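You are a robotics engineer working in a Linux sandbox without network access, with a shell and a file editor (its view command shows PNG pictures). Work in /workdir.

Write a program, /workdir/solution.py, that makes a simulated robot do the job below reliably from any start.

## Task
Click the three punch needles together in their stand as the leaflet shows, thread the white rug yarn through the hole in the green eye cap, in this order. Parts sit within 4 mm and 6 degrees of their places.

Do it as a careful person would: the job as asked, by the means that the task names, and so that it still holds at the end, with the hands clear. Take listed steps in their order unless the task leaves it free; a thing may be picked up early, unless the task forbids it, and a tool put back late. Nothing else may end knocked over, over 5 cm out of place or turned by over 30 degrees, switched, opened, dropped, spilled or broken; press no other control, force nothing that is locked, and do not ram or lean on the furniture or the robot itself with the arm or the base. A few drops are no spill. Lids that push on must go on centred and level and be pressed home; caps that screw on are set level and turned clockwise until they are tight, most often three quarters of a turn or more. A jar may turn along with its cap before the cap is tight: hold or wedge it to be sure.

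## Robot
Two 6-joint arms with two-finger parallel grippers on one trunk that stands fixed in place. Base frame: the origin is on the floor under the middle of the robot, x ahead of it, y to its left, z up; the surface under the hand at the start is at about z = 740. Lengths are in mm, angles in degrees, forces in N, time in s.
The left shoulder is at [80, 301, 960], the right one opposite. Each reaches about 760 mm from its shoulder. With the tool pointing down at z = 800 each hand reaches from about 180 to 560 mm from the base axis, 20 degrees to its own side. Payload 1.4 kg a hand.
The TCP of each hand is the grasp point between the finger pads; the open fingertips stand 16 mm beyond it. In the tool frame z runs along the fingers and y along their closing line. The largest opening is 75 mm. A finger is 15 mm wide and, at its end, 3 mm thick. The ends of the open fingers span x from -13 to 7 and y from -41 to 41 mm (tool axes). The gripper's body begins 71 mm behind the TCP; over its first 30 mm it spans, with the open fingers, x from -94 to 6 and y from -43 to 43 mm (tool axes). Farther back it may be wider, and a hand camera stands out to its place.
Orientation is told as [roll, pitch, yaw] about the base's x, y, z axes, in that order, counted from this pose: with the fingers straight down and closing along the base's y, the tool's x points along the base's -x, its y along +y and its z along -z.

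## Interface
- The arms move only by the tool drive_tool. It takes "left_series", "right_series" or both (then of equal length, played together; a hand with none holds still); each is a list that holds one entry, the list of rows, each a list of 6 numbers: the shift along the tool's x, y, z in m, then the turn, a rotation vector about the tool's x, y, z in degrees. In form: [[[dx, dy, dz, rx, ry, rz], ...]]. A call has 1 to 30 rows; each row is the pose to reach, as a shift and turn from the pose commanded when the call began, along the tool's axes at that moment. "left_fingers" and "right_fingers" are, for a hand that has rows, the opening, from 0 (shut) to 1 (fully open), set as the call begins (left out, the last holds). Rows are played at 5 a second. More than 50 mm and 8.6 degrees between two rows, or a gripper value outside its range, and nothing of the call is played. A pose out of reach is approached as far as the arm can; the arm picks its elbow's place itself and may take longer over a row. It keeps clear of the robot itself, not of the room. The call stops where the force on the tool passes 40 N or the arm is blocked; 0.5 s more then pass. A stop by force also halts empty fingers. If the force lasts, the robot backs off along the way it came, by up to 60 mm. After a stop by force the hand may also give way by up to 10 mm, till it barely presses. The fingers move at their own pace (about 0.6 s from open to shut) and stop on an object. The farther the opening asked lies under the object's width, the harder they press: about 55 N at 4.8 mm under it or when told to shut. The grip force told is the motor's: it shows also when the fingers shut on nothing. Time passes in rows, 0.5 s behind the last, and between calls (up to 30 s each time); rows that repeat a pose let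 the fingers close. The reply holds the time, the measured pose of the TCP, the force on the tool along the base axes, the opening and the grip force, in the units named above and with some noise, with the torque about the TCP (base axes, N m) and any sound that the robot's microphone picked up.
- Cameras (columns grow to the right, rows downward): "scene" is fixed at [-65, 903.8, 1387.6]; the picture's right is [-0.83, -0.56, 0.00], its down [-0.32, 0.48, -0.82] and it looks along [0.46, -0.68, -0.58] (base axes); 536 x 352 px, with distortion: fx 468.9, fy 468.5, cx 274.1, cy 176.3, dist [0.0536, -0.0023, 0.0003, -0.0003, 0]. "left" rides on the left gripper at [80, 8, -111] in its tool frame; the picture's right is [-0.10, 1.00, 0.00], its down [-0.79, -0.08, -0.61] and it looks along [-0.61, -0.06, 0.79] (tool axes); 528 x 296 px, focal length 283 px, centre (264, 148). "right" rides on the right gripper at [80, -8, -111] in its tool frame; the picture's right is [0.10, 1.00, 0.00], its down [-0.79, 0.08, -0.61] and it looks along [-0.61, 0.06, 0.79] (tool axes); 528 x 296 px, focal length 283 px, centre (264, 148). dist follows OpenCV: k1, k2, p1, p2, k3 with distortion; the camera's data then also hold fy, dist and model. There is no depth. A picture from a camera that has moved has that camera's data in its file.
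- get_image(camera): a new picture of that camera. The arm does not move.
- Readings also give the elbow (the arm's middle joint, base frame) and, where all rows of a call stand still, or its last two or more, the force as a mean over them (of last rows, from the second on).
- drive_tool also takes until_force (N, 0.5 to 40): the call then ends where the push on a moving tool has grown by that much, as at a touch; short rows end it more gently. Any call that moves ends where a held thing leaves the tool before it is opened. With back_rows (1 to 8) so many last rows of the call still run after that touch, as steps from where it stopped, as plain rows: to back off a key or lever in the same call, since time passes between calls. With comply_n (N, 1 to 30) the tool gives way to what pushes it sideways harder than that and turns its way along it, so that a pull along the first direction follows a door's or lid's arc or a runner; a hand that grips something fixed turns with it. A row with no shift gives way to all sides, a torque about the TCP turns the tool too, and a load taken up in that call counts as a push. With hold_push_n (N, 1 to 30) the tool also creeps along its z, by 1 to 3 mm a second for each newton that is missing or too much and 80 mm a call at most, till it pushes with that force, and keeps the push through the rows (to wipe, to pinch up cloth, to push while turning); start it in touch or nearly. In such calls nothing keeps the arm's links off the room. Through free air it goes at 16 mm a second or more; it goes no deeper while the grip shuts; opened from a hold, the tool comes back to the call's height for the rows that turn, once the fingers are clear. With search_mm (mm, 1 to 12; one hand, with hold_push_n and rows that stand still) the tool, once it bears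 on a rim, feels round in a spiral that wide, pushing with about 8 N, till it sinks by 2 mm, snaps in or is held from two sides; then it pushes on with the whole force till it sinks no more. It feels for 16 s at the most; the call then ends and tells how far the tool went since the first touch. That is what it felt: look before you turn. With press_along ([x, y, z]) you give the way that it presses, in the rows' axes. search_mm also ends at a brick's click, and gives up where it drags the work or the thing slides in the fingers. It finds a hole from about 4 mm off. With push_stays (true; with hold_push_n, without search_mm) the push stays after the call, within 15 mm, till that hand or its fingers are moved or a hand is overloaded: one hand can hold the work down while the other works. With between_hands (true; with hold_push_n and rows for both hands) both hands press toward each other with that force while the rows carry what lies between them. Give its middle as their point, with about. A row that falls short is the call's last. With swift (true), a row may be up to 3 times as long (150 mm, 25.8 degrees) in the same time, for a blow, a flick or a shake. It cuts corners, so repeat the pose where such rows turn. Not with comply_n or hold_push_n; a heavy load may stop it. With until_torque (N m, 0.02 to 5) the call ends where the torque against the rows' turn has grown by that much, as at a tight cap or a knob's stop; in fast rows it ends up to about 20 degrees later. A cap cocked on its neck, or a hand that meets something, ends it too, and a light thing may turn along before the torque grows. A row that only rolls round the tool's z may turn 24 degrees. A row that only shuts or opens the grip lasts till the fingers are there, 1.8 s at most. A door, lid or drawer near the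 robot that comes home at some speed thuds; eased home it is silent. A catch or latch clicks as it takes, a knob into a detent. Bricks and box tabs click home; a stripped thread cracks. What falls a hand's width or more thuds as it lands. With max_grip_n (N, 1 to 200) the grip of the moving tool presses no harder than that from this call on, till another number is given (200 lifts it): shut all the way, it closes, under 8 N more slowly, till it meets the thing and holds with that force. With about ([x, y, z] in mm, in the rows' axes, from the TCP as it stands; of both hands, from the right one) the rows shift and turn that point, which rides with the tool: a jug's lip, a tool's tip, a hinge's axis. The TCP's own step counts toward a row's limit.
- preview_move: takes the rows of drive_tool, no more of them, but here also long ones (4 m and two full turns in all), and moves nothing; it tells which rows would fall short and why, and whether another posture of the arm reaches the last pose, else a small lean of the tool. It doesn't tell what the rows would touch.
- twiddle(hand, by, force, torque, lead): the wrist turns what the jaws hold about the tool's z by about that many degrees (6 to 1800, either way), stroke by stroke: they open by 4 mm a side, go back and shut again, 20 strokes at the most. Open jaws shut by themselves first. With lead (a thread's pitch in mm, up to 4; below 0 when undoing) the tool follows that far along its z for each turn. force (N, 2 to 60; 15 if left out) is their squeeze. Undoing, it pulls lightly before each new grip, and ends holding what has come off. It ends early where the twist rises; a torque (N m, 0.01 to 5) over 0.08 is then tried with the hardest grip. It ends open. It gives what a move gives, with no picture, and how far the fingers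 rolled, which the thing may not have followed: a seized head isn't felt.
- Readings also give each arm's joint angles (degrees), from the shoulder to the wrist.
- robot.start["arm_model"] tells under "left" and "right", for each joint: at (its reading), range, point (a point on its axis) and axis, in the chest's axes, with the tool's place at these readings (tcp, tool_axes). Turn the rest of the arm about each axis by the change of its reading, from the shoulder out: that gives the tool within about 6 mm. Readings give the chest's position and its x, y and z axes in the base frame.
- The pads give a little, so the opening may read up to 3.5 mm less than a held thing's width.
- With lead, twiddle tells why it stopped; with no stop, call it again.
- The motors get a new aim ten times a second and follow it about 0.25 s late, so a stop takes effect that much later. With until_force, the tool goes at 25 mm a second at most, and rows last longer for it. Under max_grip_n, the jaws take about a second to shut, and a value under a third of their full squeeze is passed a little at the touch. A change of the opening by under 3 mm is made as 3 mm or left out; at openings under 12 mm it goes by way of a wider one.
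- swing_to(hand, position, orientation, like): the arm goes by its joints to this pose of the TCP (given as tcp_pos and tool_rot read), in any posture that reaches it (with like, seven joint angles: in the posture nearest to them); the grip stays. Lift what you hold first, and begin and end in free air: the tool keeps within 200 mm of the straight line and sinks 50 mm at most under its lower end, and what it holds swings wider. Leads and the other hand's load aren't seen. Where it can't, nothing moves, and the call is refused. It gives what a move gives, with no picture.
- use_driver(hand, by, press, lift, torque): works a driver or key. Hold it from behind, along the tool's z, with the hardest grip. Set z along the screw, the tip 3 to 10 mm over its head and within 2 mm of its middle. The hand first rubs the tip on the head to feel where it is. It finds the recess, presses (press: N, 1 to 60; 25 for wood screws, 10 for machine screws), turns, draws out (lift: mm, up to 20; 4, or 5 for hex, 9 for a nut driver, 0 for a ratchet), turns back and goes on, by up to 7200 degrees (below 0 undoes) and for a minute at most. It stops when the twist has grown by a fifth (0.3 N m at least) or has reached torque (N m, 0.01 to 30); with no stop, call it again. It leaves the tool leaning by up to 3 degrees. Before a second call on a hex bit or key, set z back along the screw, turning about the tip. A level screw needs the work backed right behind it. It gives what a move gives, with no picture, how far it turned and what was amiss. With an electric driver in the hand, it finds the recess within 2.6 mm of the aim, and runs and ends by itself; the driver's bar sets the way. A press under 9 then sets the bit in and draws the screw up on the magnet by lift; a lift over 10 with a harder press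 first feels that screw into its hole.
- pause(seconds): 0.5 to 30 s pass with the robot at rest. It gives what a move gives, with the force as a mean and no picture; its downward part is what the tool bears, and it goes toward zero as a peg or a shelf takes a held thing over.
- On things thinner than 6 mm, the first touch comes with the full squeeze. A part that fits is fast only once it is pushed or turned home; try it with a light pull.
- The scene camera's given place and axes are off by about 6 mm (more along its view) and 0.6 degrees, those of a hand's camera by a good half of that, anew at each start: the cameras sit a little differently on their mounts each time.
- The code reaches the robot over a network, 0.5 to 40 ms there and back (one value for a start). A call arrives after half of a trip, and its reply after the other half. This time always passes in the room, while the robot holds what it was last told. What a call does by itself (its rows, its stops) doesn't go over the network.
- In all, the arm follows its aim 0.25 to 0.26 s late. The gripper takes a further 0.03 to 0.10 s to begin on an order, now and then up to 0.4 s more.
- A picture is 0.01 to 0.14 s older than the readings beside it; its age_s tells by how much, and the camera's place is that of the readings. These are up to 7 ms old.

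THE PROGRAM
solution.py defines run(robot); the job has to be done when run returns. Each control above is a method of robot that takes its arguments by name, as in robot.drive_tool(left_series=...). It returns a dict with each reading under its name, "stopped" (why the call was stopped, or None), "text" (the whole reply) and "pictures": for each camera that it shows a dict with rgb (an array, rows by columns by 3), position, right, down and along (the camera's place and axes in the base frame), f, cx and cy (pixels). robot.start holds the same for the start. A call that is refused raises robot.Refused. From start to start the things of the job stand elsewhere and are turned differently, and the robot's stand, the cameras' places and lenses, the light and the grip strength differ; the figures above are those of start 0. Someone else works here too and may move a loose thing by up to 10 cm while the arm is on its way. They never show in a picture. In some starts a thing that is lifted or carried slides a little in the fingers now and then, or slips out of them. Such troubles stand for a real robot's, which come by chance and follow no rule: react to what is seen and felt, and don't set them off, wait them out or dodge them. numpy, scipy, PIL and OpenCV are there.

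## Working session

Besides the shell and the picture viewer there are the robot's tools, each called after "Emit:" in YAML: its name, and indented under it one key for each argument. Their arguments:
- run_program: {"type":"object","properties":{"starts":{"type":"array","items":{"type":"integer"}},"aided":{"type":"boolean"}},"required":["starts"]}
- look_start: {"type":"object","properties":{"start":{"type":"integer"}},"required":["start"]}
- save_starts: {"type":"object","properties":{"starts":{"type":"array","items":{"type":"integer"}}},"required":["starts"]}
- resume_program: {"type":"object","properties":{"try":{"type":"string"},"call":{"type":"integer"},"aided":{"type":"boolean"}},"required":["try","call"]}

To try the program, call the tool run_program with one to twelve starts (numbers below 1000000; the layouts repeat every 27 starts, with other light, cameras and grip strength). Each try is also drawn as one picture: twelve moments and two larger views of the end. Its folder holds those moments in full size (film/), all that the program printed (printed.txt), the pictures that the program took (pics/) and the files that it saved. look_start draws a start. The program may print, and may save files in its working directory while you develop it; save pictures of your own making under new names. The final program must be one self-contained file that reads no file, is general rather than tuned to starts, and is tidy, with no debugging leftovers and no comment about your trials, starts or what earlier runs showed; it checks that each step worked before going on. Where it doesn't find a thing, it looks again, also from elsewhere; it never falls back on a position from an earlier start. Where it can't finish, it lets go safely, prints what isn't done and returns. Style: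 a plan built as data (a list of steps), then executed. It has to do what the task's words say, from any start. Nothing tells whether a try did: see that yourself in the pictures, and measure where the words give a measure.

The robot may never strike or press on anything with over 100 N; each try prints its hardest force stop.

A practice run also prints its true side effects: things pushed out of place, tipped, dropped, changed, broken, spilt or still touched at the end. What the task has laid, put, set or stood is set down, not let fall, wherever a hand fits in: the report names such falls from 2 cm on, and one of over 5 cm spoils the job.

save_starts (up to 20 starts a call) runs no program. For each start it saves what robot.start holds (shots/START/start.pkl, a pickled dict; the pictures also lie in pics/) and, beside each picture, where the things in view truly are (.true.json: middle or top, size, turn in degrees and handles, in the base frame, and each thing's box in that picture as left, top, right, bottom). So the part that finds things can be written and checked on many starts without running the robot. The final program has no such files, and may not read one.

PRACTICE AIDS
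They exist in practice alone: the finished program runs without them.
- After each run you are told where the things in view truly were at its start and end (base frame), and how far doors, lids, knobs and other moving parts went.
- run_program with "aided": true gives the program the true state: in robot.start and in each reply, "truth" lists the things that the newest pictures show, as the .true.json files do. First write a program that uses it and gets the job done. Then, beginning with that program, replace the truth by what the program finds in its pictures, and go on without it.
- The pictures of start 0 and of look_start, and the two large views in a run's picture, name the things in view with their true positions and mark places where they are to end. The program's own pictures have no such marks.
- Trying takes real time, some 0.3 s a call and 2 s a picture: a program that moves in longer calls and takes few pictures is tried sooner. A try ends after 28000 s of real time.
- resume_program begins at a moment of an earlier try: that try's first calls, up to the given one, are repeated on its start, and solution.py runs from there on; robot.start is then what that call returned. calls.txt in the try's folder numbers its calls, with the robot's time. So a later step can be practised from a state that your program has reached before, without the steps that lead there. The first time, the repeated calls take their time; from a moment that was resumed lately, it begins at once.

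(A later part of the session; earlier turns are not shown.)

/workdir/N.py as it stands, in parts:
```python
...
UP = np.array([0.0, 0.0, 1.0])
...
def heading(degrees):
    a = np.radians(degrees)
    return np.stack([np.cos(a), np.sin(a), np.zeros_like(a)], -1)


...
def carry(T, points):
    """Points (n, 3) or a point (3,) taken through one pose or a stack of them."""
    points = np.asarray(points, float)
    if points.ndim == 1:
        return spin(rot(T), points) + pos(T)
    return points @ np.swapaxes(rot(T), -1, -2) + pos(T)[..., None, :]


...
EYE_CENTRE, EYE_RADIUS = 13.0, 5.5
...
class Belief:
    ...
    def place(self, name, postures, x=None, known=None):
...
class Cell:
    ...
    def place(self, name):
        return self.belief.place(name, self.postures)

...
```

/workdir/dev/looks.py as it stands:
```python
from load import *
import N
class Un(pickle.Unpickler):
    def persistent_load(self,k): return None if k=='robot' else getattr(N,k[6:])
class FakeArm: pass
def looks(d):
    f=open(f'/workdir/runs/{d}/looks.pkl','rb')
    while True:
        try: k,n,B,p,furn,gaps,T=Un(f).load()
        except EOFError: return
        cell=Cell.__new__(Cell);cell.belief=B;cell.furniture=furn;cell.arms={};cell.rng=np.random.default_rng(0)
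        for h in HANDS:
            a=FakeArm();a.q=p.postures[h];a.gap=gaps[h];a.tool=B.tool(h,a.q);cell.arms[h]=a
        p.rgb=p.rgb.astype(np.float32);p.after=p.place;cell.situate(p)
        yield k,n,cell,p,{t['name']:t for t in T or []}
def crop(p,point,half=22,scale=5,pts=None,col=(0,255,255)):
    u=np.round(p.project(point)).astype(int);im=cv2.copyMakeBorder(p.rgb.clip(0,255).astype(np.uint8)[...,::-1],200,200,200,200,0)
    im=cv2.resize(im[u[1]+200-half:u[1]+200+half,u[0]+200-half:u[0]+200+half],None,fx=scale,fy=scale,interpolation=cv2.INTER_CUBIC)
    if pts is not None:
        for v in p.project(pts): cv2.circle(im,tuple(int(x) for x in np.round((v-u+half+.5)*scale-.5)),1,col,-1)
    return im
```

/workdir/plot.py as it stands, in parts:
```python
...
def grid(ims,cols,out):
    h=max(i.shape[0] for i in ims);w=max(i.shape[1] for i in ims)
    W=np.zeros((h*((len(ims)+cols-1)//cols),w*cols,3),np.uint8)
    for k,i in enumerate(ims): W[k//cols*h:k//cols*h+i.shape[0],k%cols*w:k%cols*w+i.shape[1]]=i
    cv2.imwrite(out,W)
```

Emit:
resume_program:
  try: "024_start0"
  call: 217
  aided: true

```text
start 0: the program ran to its end; ended at 395 s after 27 calls; force stops 0; side effects: none; picture: runs/026_start0/film.png
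truly, at the start (base frame, mm): needle stand middle [514.0, 172.0, 763.0], turned 98.0 degrees; red needle point middle [482.0, 600.0, 748.0], turned 48.0 degrees; blue needle point middle [371.0, 197.0, 748.0], turned 162.0 degrees; green needle point middle [413.0, 464.0, 748.0], turned -56.0 degrees; red needle handle middle [436.0, 133.0, 753.0], turned -32.0 degrees; red eye cap middle [311.0, 30.0, 753.0], turned -177.0 degrees; blue needle handle middle [297.0, 190.0, 753.0], turned -122.0 degrees; blue eye cap middle [423.0, 223.0, 753.0], turned -4.0 degrees; green needle handle middle [354.0, 250.0, 753.0], turned 129.0 degrees; green eye cap middle [253.0, 440.0, 753.0], turned 20.0 degrees; white rug yarn middle [523.0, -133.0, 743.0]; point block middle [481.0, 405.0, 760.0], turned -90.0 degrees; handle rest middle [431.0, -50.0, 750.0], turned -90.0 degrees; needle leaflet middle [709.0, 259.0, 873.0], turned -94.0 degrees; rug wool skein middle [610.0, -134.0, 775.0], turned -60.0 degrees
truly, at the end (base frame, mm): needle stand middle [514.0, 172.0, 763.0], turned 98.0 degrees; red needle point middle [482.0, 600.0, 748.0], turned 48.0 degrees; blue needle point middle [506.0, 170.0, 782.0], turned 132.0 degrees; green needle point middle [413.0, 464.0, 748.0], turned -56.0 degrees; red needle handle middle [436.0, 133.0, 753.0], turned -32.0 degrees; red eye cap middle [311.0, 30.0, 753.0], turned -177.0 degrees; blue needle handle middle [506.0, 170.0, 845.0], turned -135.0 degrees; blue eye cap middle [506.0, 170.0, 896.0], turned -81.0 degrees; green needle handle middle [354.0, 250.0, 753.0], turned 129.0 degrees; green eye cap middle [253.0, 440.0, 753.0], turned 20.0 degrees; white rug yarn middle [541.0, 9.0, 756.0]; needle leaflet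 middle [709.0, 259.0, 873.0], turned -94.0 degrees; handle rest middle [431.0, -50.0, 750.0], turned -90.0 degrees; point block middle [481.0, 405.0, 760.0], turned -90.0 degrees; rug wool skein middle [610.0, -134.0, 775.0], turned -60.0 degrees
```

```bash
cd /workdir && cut -c1-170 runs/026_start0/log.txt | sed -n '1p;18,$p'; python3 - <<'E'
import cv2,glob,plot
ims=[cv2.resize(cv2.imread(f)[40:190,190:350],None,fx=2,fy=2,interpolation=cv2.INTER_CUBIC) for f in sorted(glob.glob('runs/026_start0/o0*'))]
plot.grid(ims,5,'v/m.png')
E
```

```text
[[29.57 -5.21 14.  ]
bend -18.798703379231448
creep [ 0.2 -0.6  0.9  0.1 -0.   2.2] f [-2.8 -3.6  1.2]
creep [ 0.2  1.3  1.3 -0.  -0.1  2.6] f [-2.2 -4.   1.5]
creep [ 1.1  0.1 -0.2  0.2  0.5  2. ] f [ 0.2 -0.1  0. ]
creep [0.7 1.5 0.7 0.2 0.2 2.5] f [-0.2 -0.6  0.7]
creep [ 0.1 -1.  -1.2  0.3  0.   2.2] f [-0.7 -1.6  2.1]
creep [-1.1  0.4 -0.7  0.2 -0.2  2.7] f [1.1 1.1 0.3]
creep [-1.1 -1.2 -0.9  0.8 -0.2  2.3] f [2.1 2.3 1. ]
creep [-0.3  0.2  0.5  0.7 -0.1  2.3] f [-2.8 -2.8  0.8]
creep [ 0.1 -0.8  0.5  0.1 -0.2  0. ] f [-3.2 -6.6  2.2]
creep [-0.4  0.3 -0.3 -0.2  0.7  0.9] f [-3.4 -5.6  1.8]
creep [-0.1 -0.2  0.4  0.4  0.1  1.9] f [-4.3 -3.3  1.2]
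creep [ 1.3 -1.2 -0.5  0.2 -0.2 -0.3] f [-0.9 -1.8  1.2]
creep [-0.8  0.1 -0.2  0.4 -0.   1.7] f [-0.4 -1.9  1.6]
checkpoint in call 235
fingers r 8 -> 8.2 f [-1.6 -2.4  1.3]
checkpoint let call 244
```

View /workdir/v/m.png

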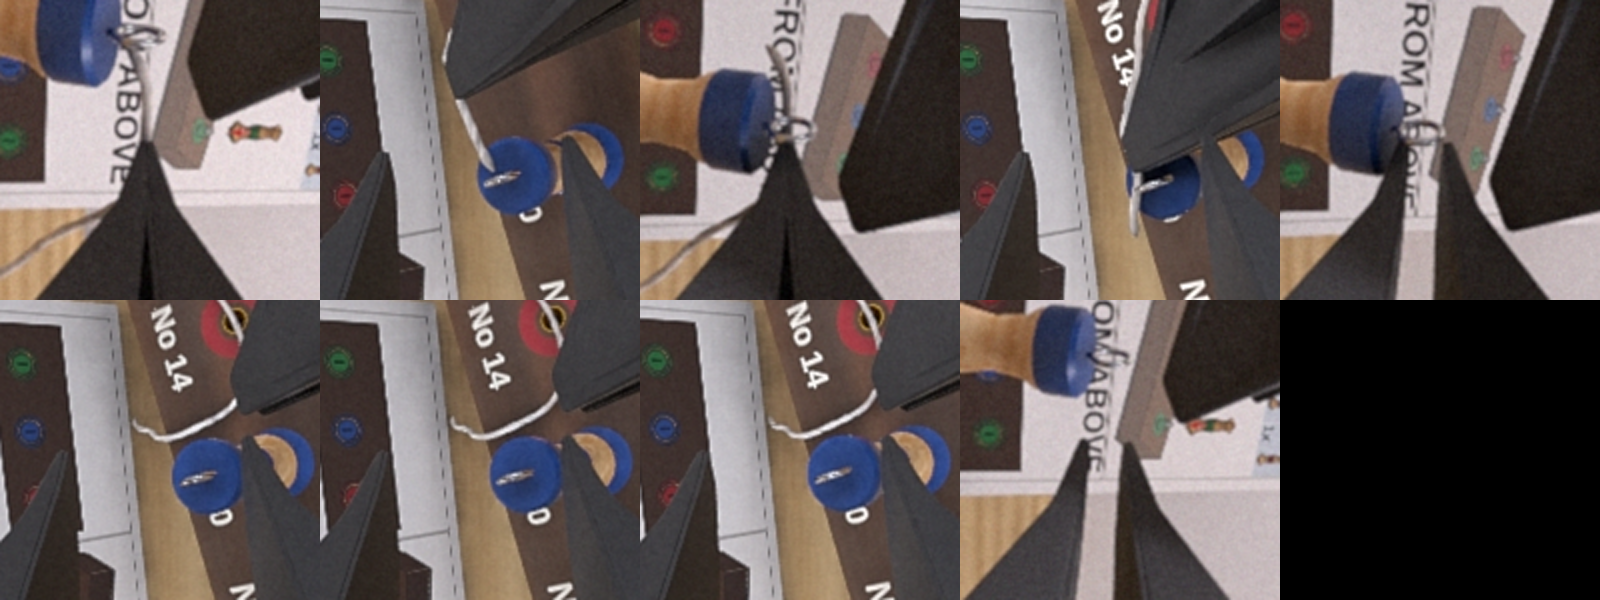

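```bash
cd /workdir/dev && python3 - <<'E'
from looks import *
import plot
ims=[]
for k,n,cell,p,T in list(looks('026_start0'))[:4]:
    cap=cell.place('blue cap');ring=carry(cap,EYE_CENTRE*UP+EYE_RADIUS*heading(np.arange(0,360,30.))[:,[2,0,1]]);tool=cell.arms['right'].tool
    F=carry(tool,np.array([[5.6,0,15],[-8.1,0,15],[29.57,-5.21,14],[6.5,0,14],[18,-1,14]]));rim=carry(cap,11.8*heading(np.arange(0,360,20.))+6.5*UP)
    c=carry(cap,[0,0,13]);ims.append(crop(p,c,28,7));ims.append(crop(p,c,28,7,np.vstack([ring,F,rim])))
plot.grid(ims[::2]+ims[1::2],4,'/workdir/v/m.png')
E
```

```text
(no output)
```

View /workdir/v/m.png

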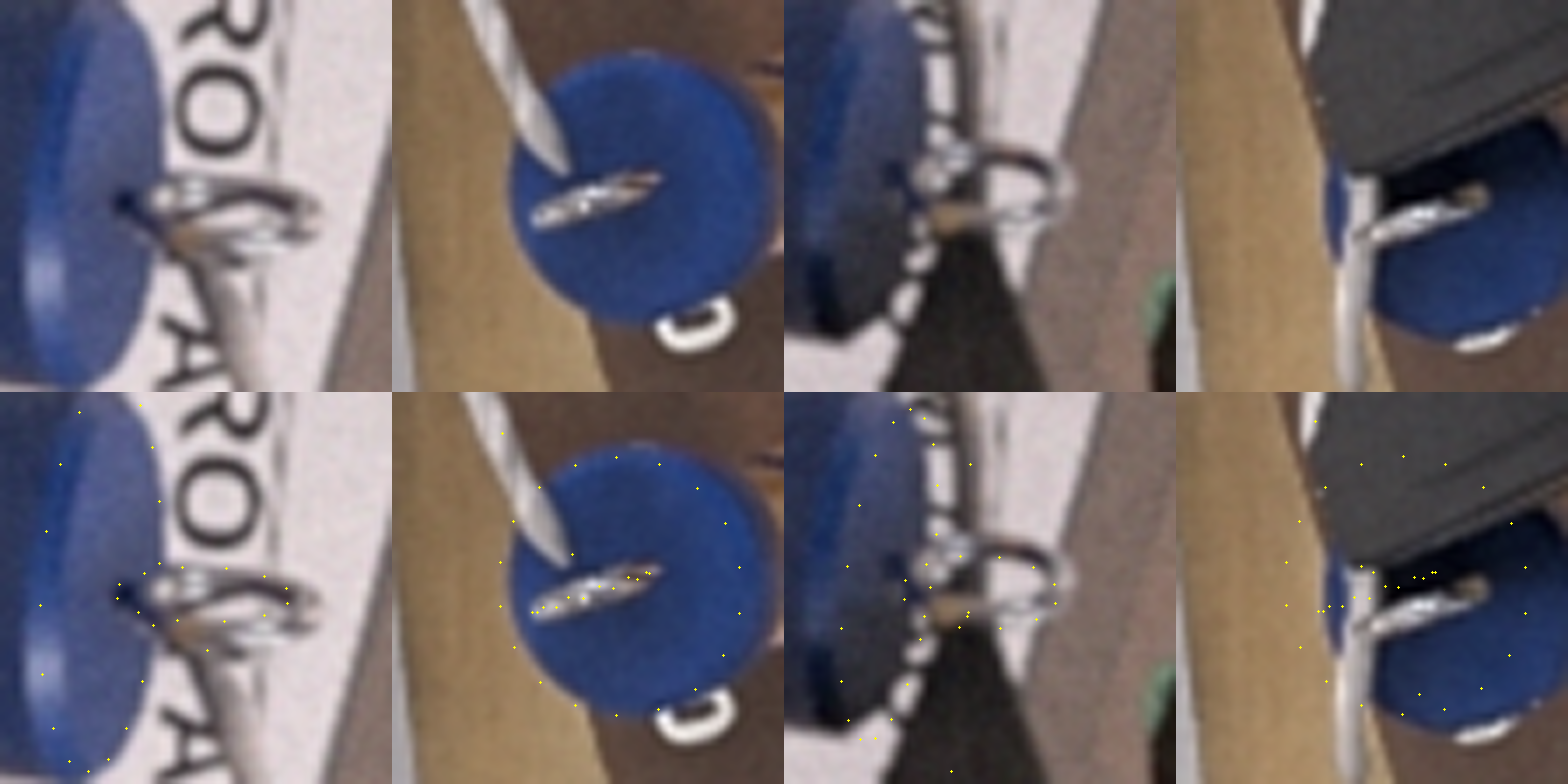

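```bash
cd /workdir && ls && wc -l src/* dev/*.py
```

```text
N.py
__pycache__
build.py
cal2_0.pkl
cal2_18.pkl
cal2_22.pkl
cal2_5.pkl
cal2_6.pkl
cal2_9.pkl
cal_0.pkl
cal_18.pkl
cal_22.pkl
cal_5.pkl
cal_6.pkl
cal_9.pkl
dev
kin.py
kin0.py
mont.py
pics
plot.py
runs
shots
solution.py
src
start0
t1.py
truth.py
v
    13 src/p0_head.py
   211 src/p1_geom.py
   117 src/p2_room.py
   303 src/p3_sight.py
    84 src/p4_things.py
   122 src/p5_belief.py
   162 src/p6_arm.py
   195 src/p7_cell.py
   154 src/p8_a_furniture.py
   221 src/p8_survey.py
    96 src/p9_grasps.py
   109 src/pa_steps.py
    59 src/pb_yarn.py
    20 dev/band.py
    25 dev/body.py
    38 dev/cal1.py
    56 dev/cal2.py
    23 dev/cal3.py
    58 dev/cal4.py
    21 dev/cal5.py
    41 dev/cal6.py
    50 dev/cal7.py
    56 dev/calib.py
     6 dev/ed.py
    49 dev/exp1.py
    53 dev/exp2.py
    11 dev/exp3.py
    32 dev/exp4.py
    13 dev/exp5.py
    20 dev/fine.py
    17 dev/fine2.py
    18 dev/fine3.py
    34 dev/fine4.py
    28 dev/load.py
    21 dev/looks.py
    26 dev/push.py
    43 dev/rec.py
    18 dev/stiff.py
    14 dev/stiff2.py
     5 dev/survey.py
    11 dev/t_aim.py
    17 dev/t_body.py
    16 dev/t_eye.py
    11 dev/t_feed.py
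    15 dev/t_find.py
    24 dev/t_furn.py
     6 dev/t_green.py
    13 dev/t_lead.py
    11 dev/t_mosaic.py
    18 dev/t_plan.py
    14 dev/t_yarn.py
    50 dev/trace.py
     8 dev/ylib.py
  2856 total
```

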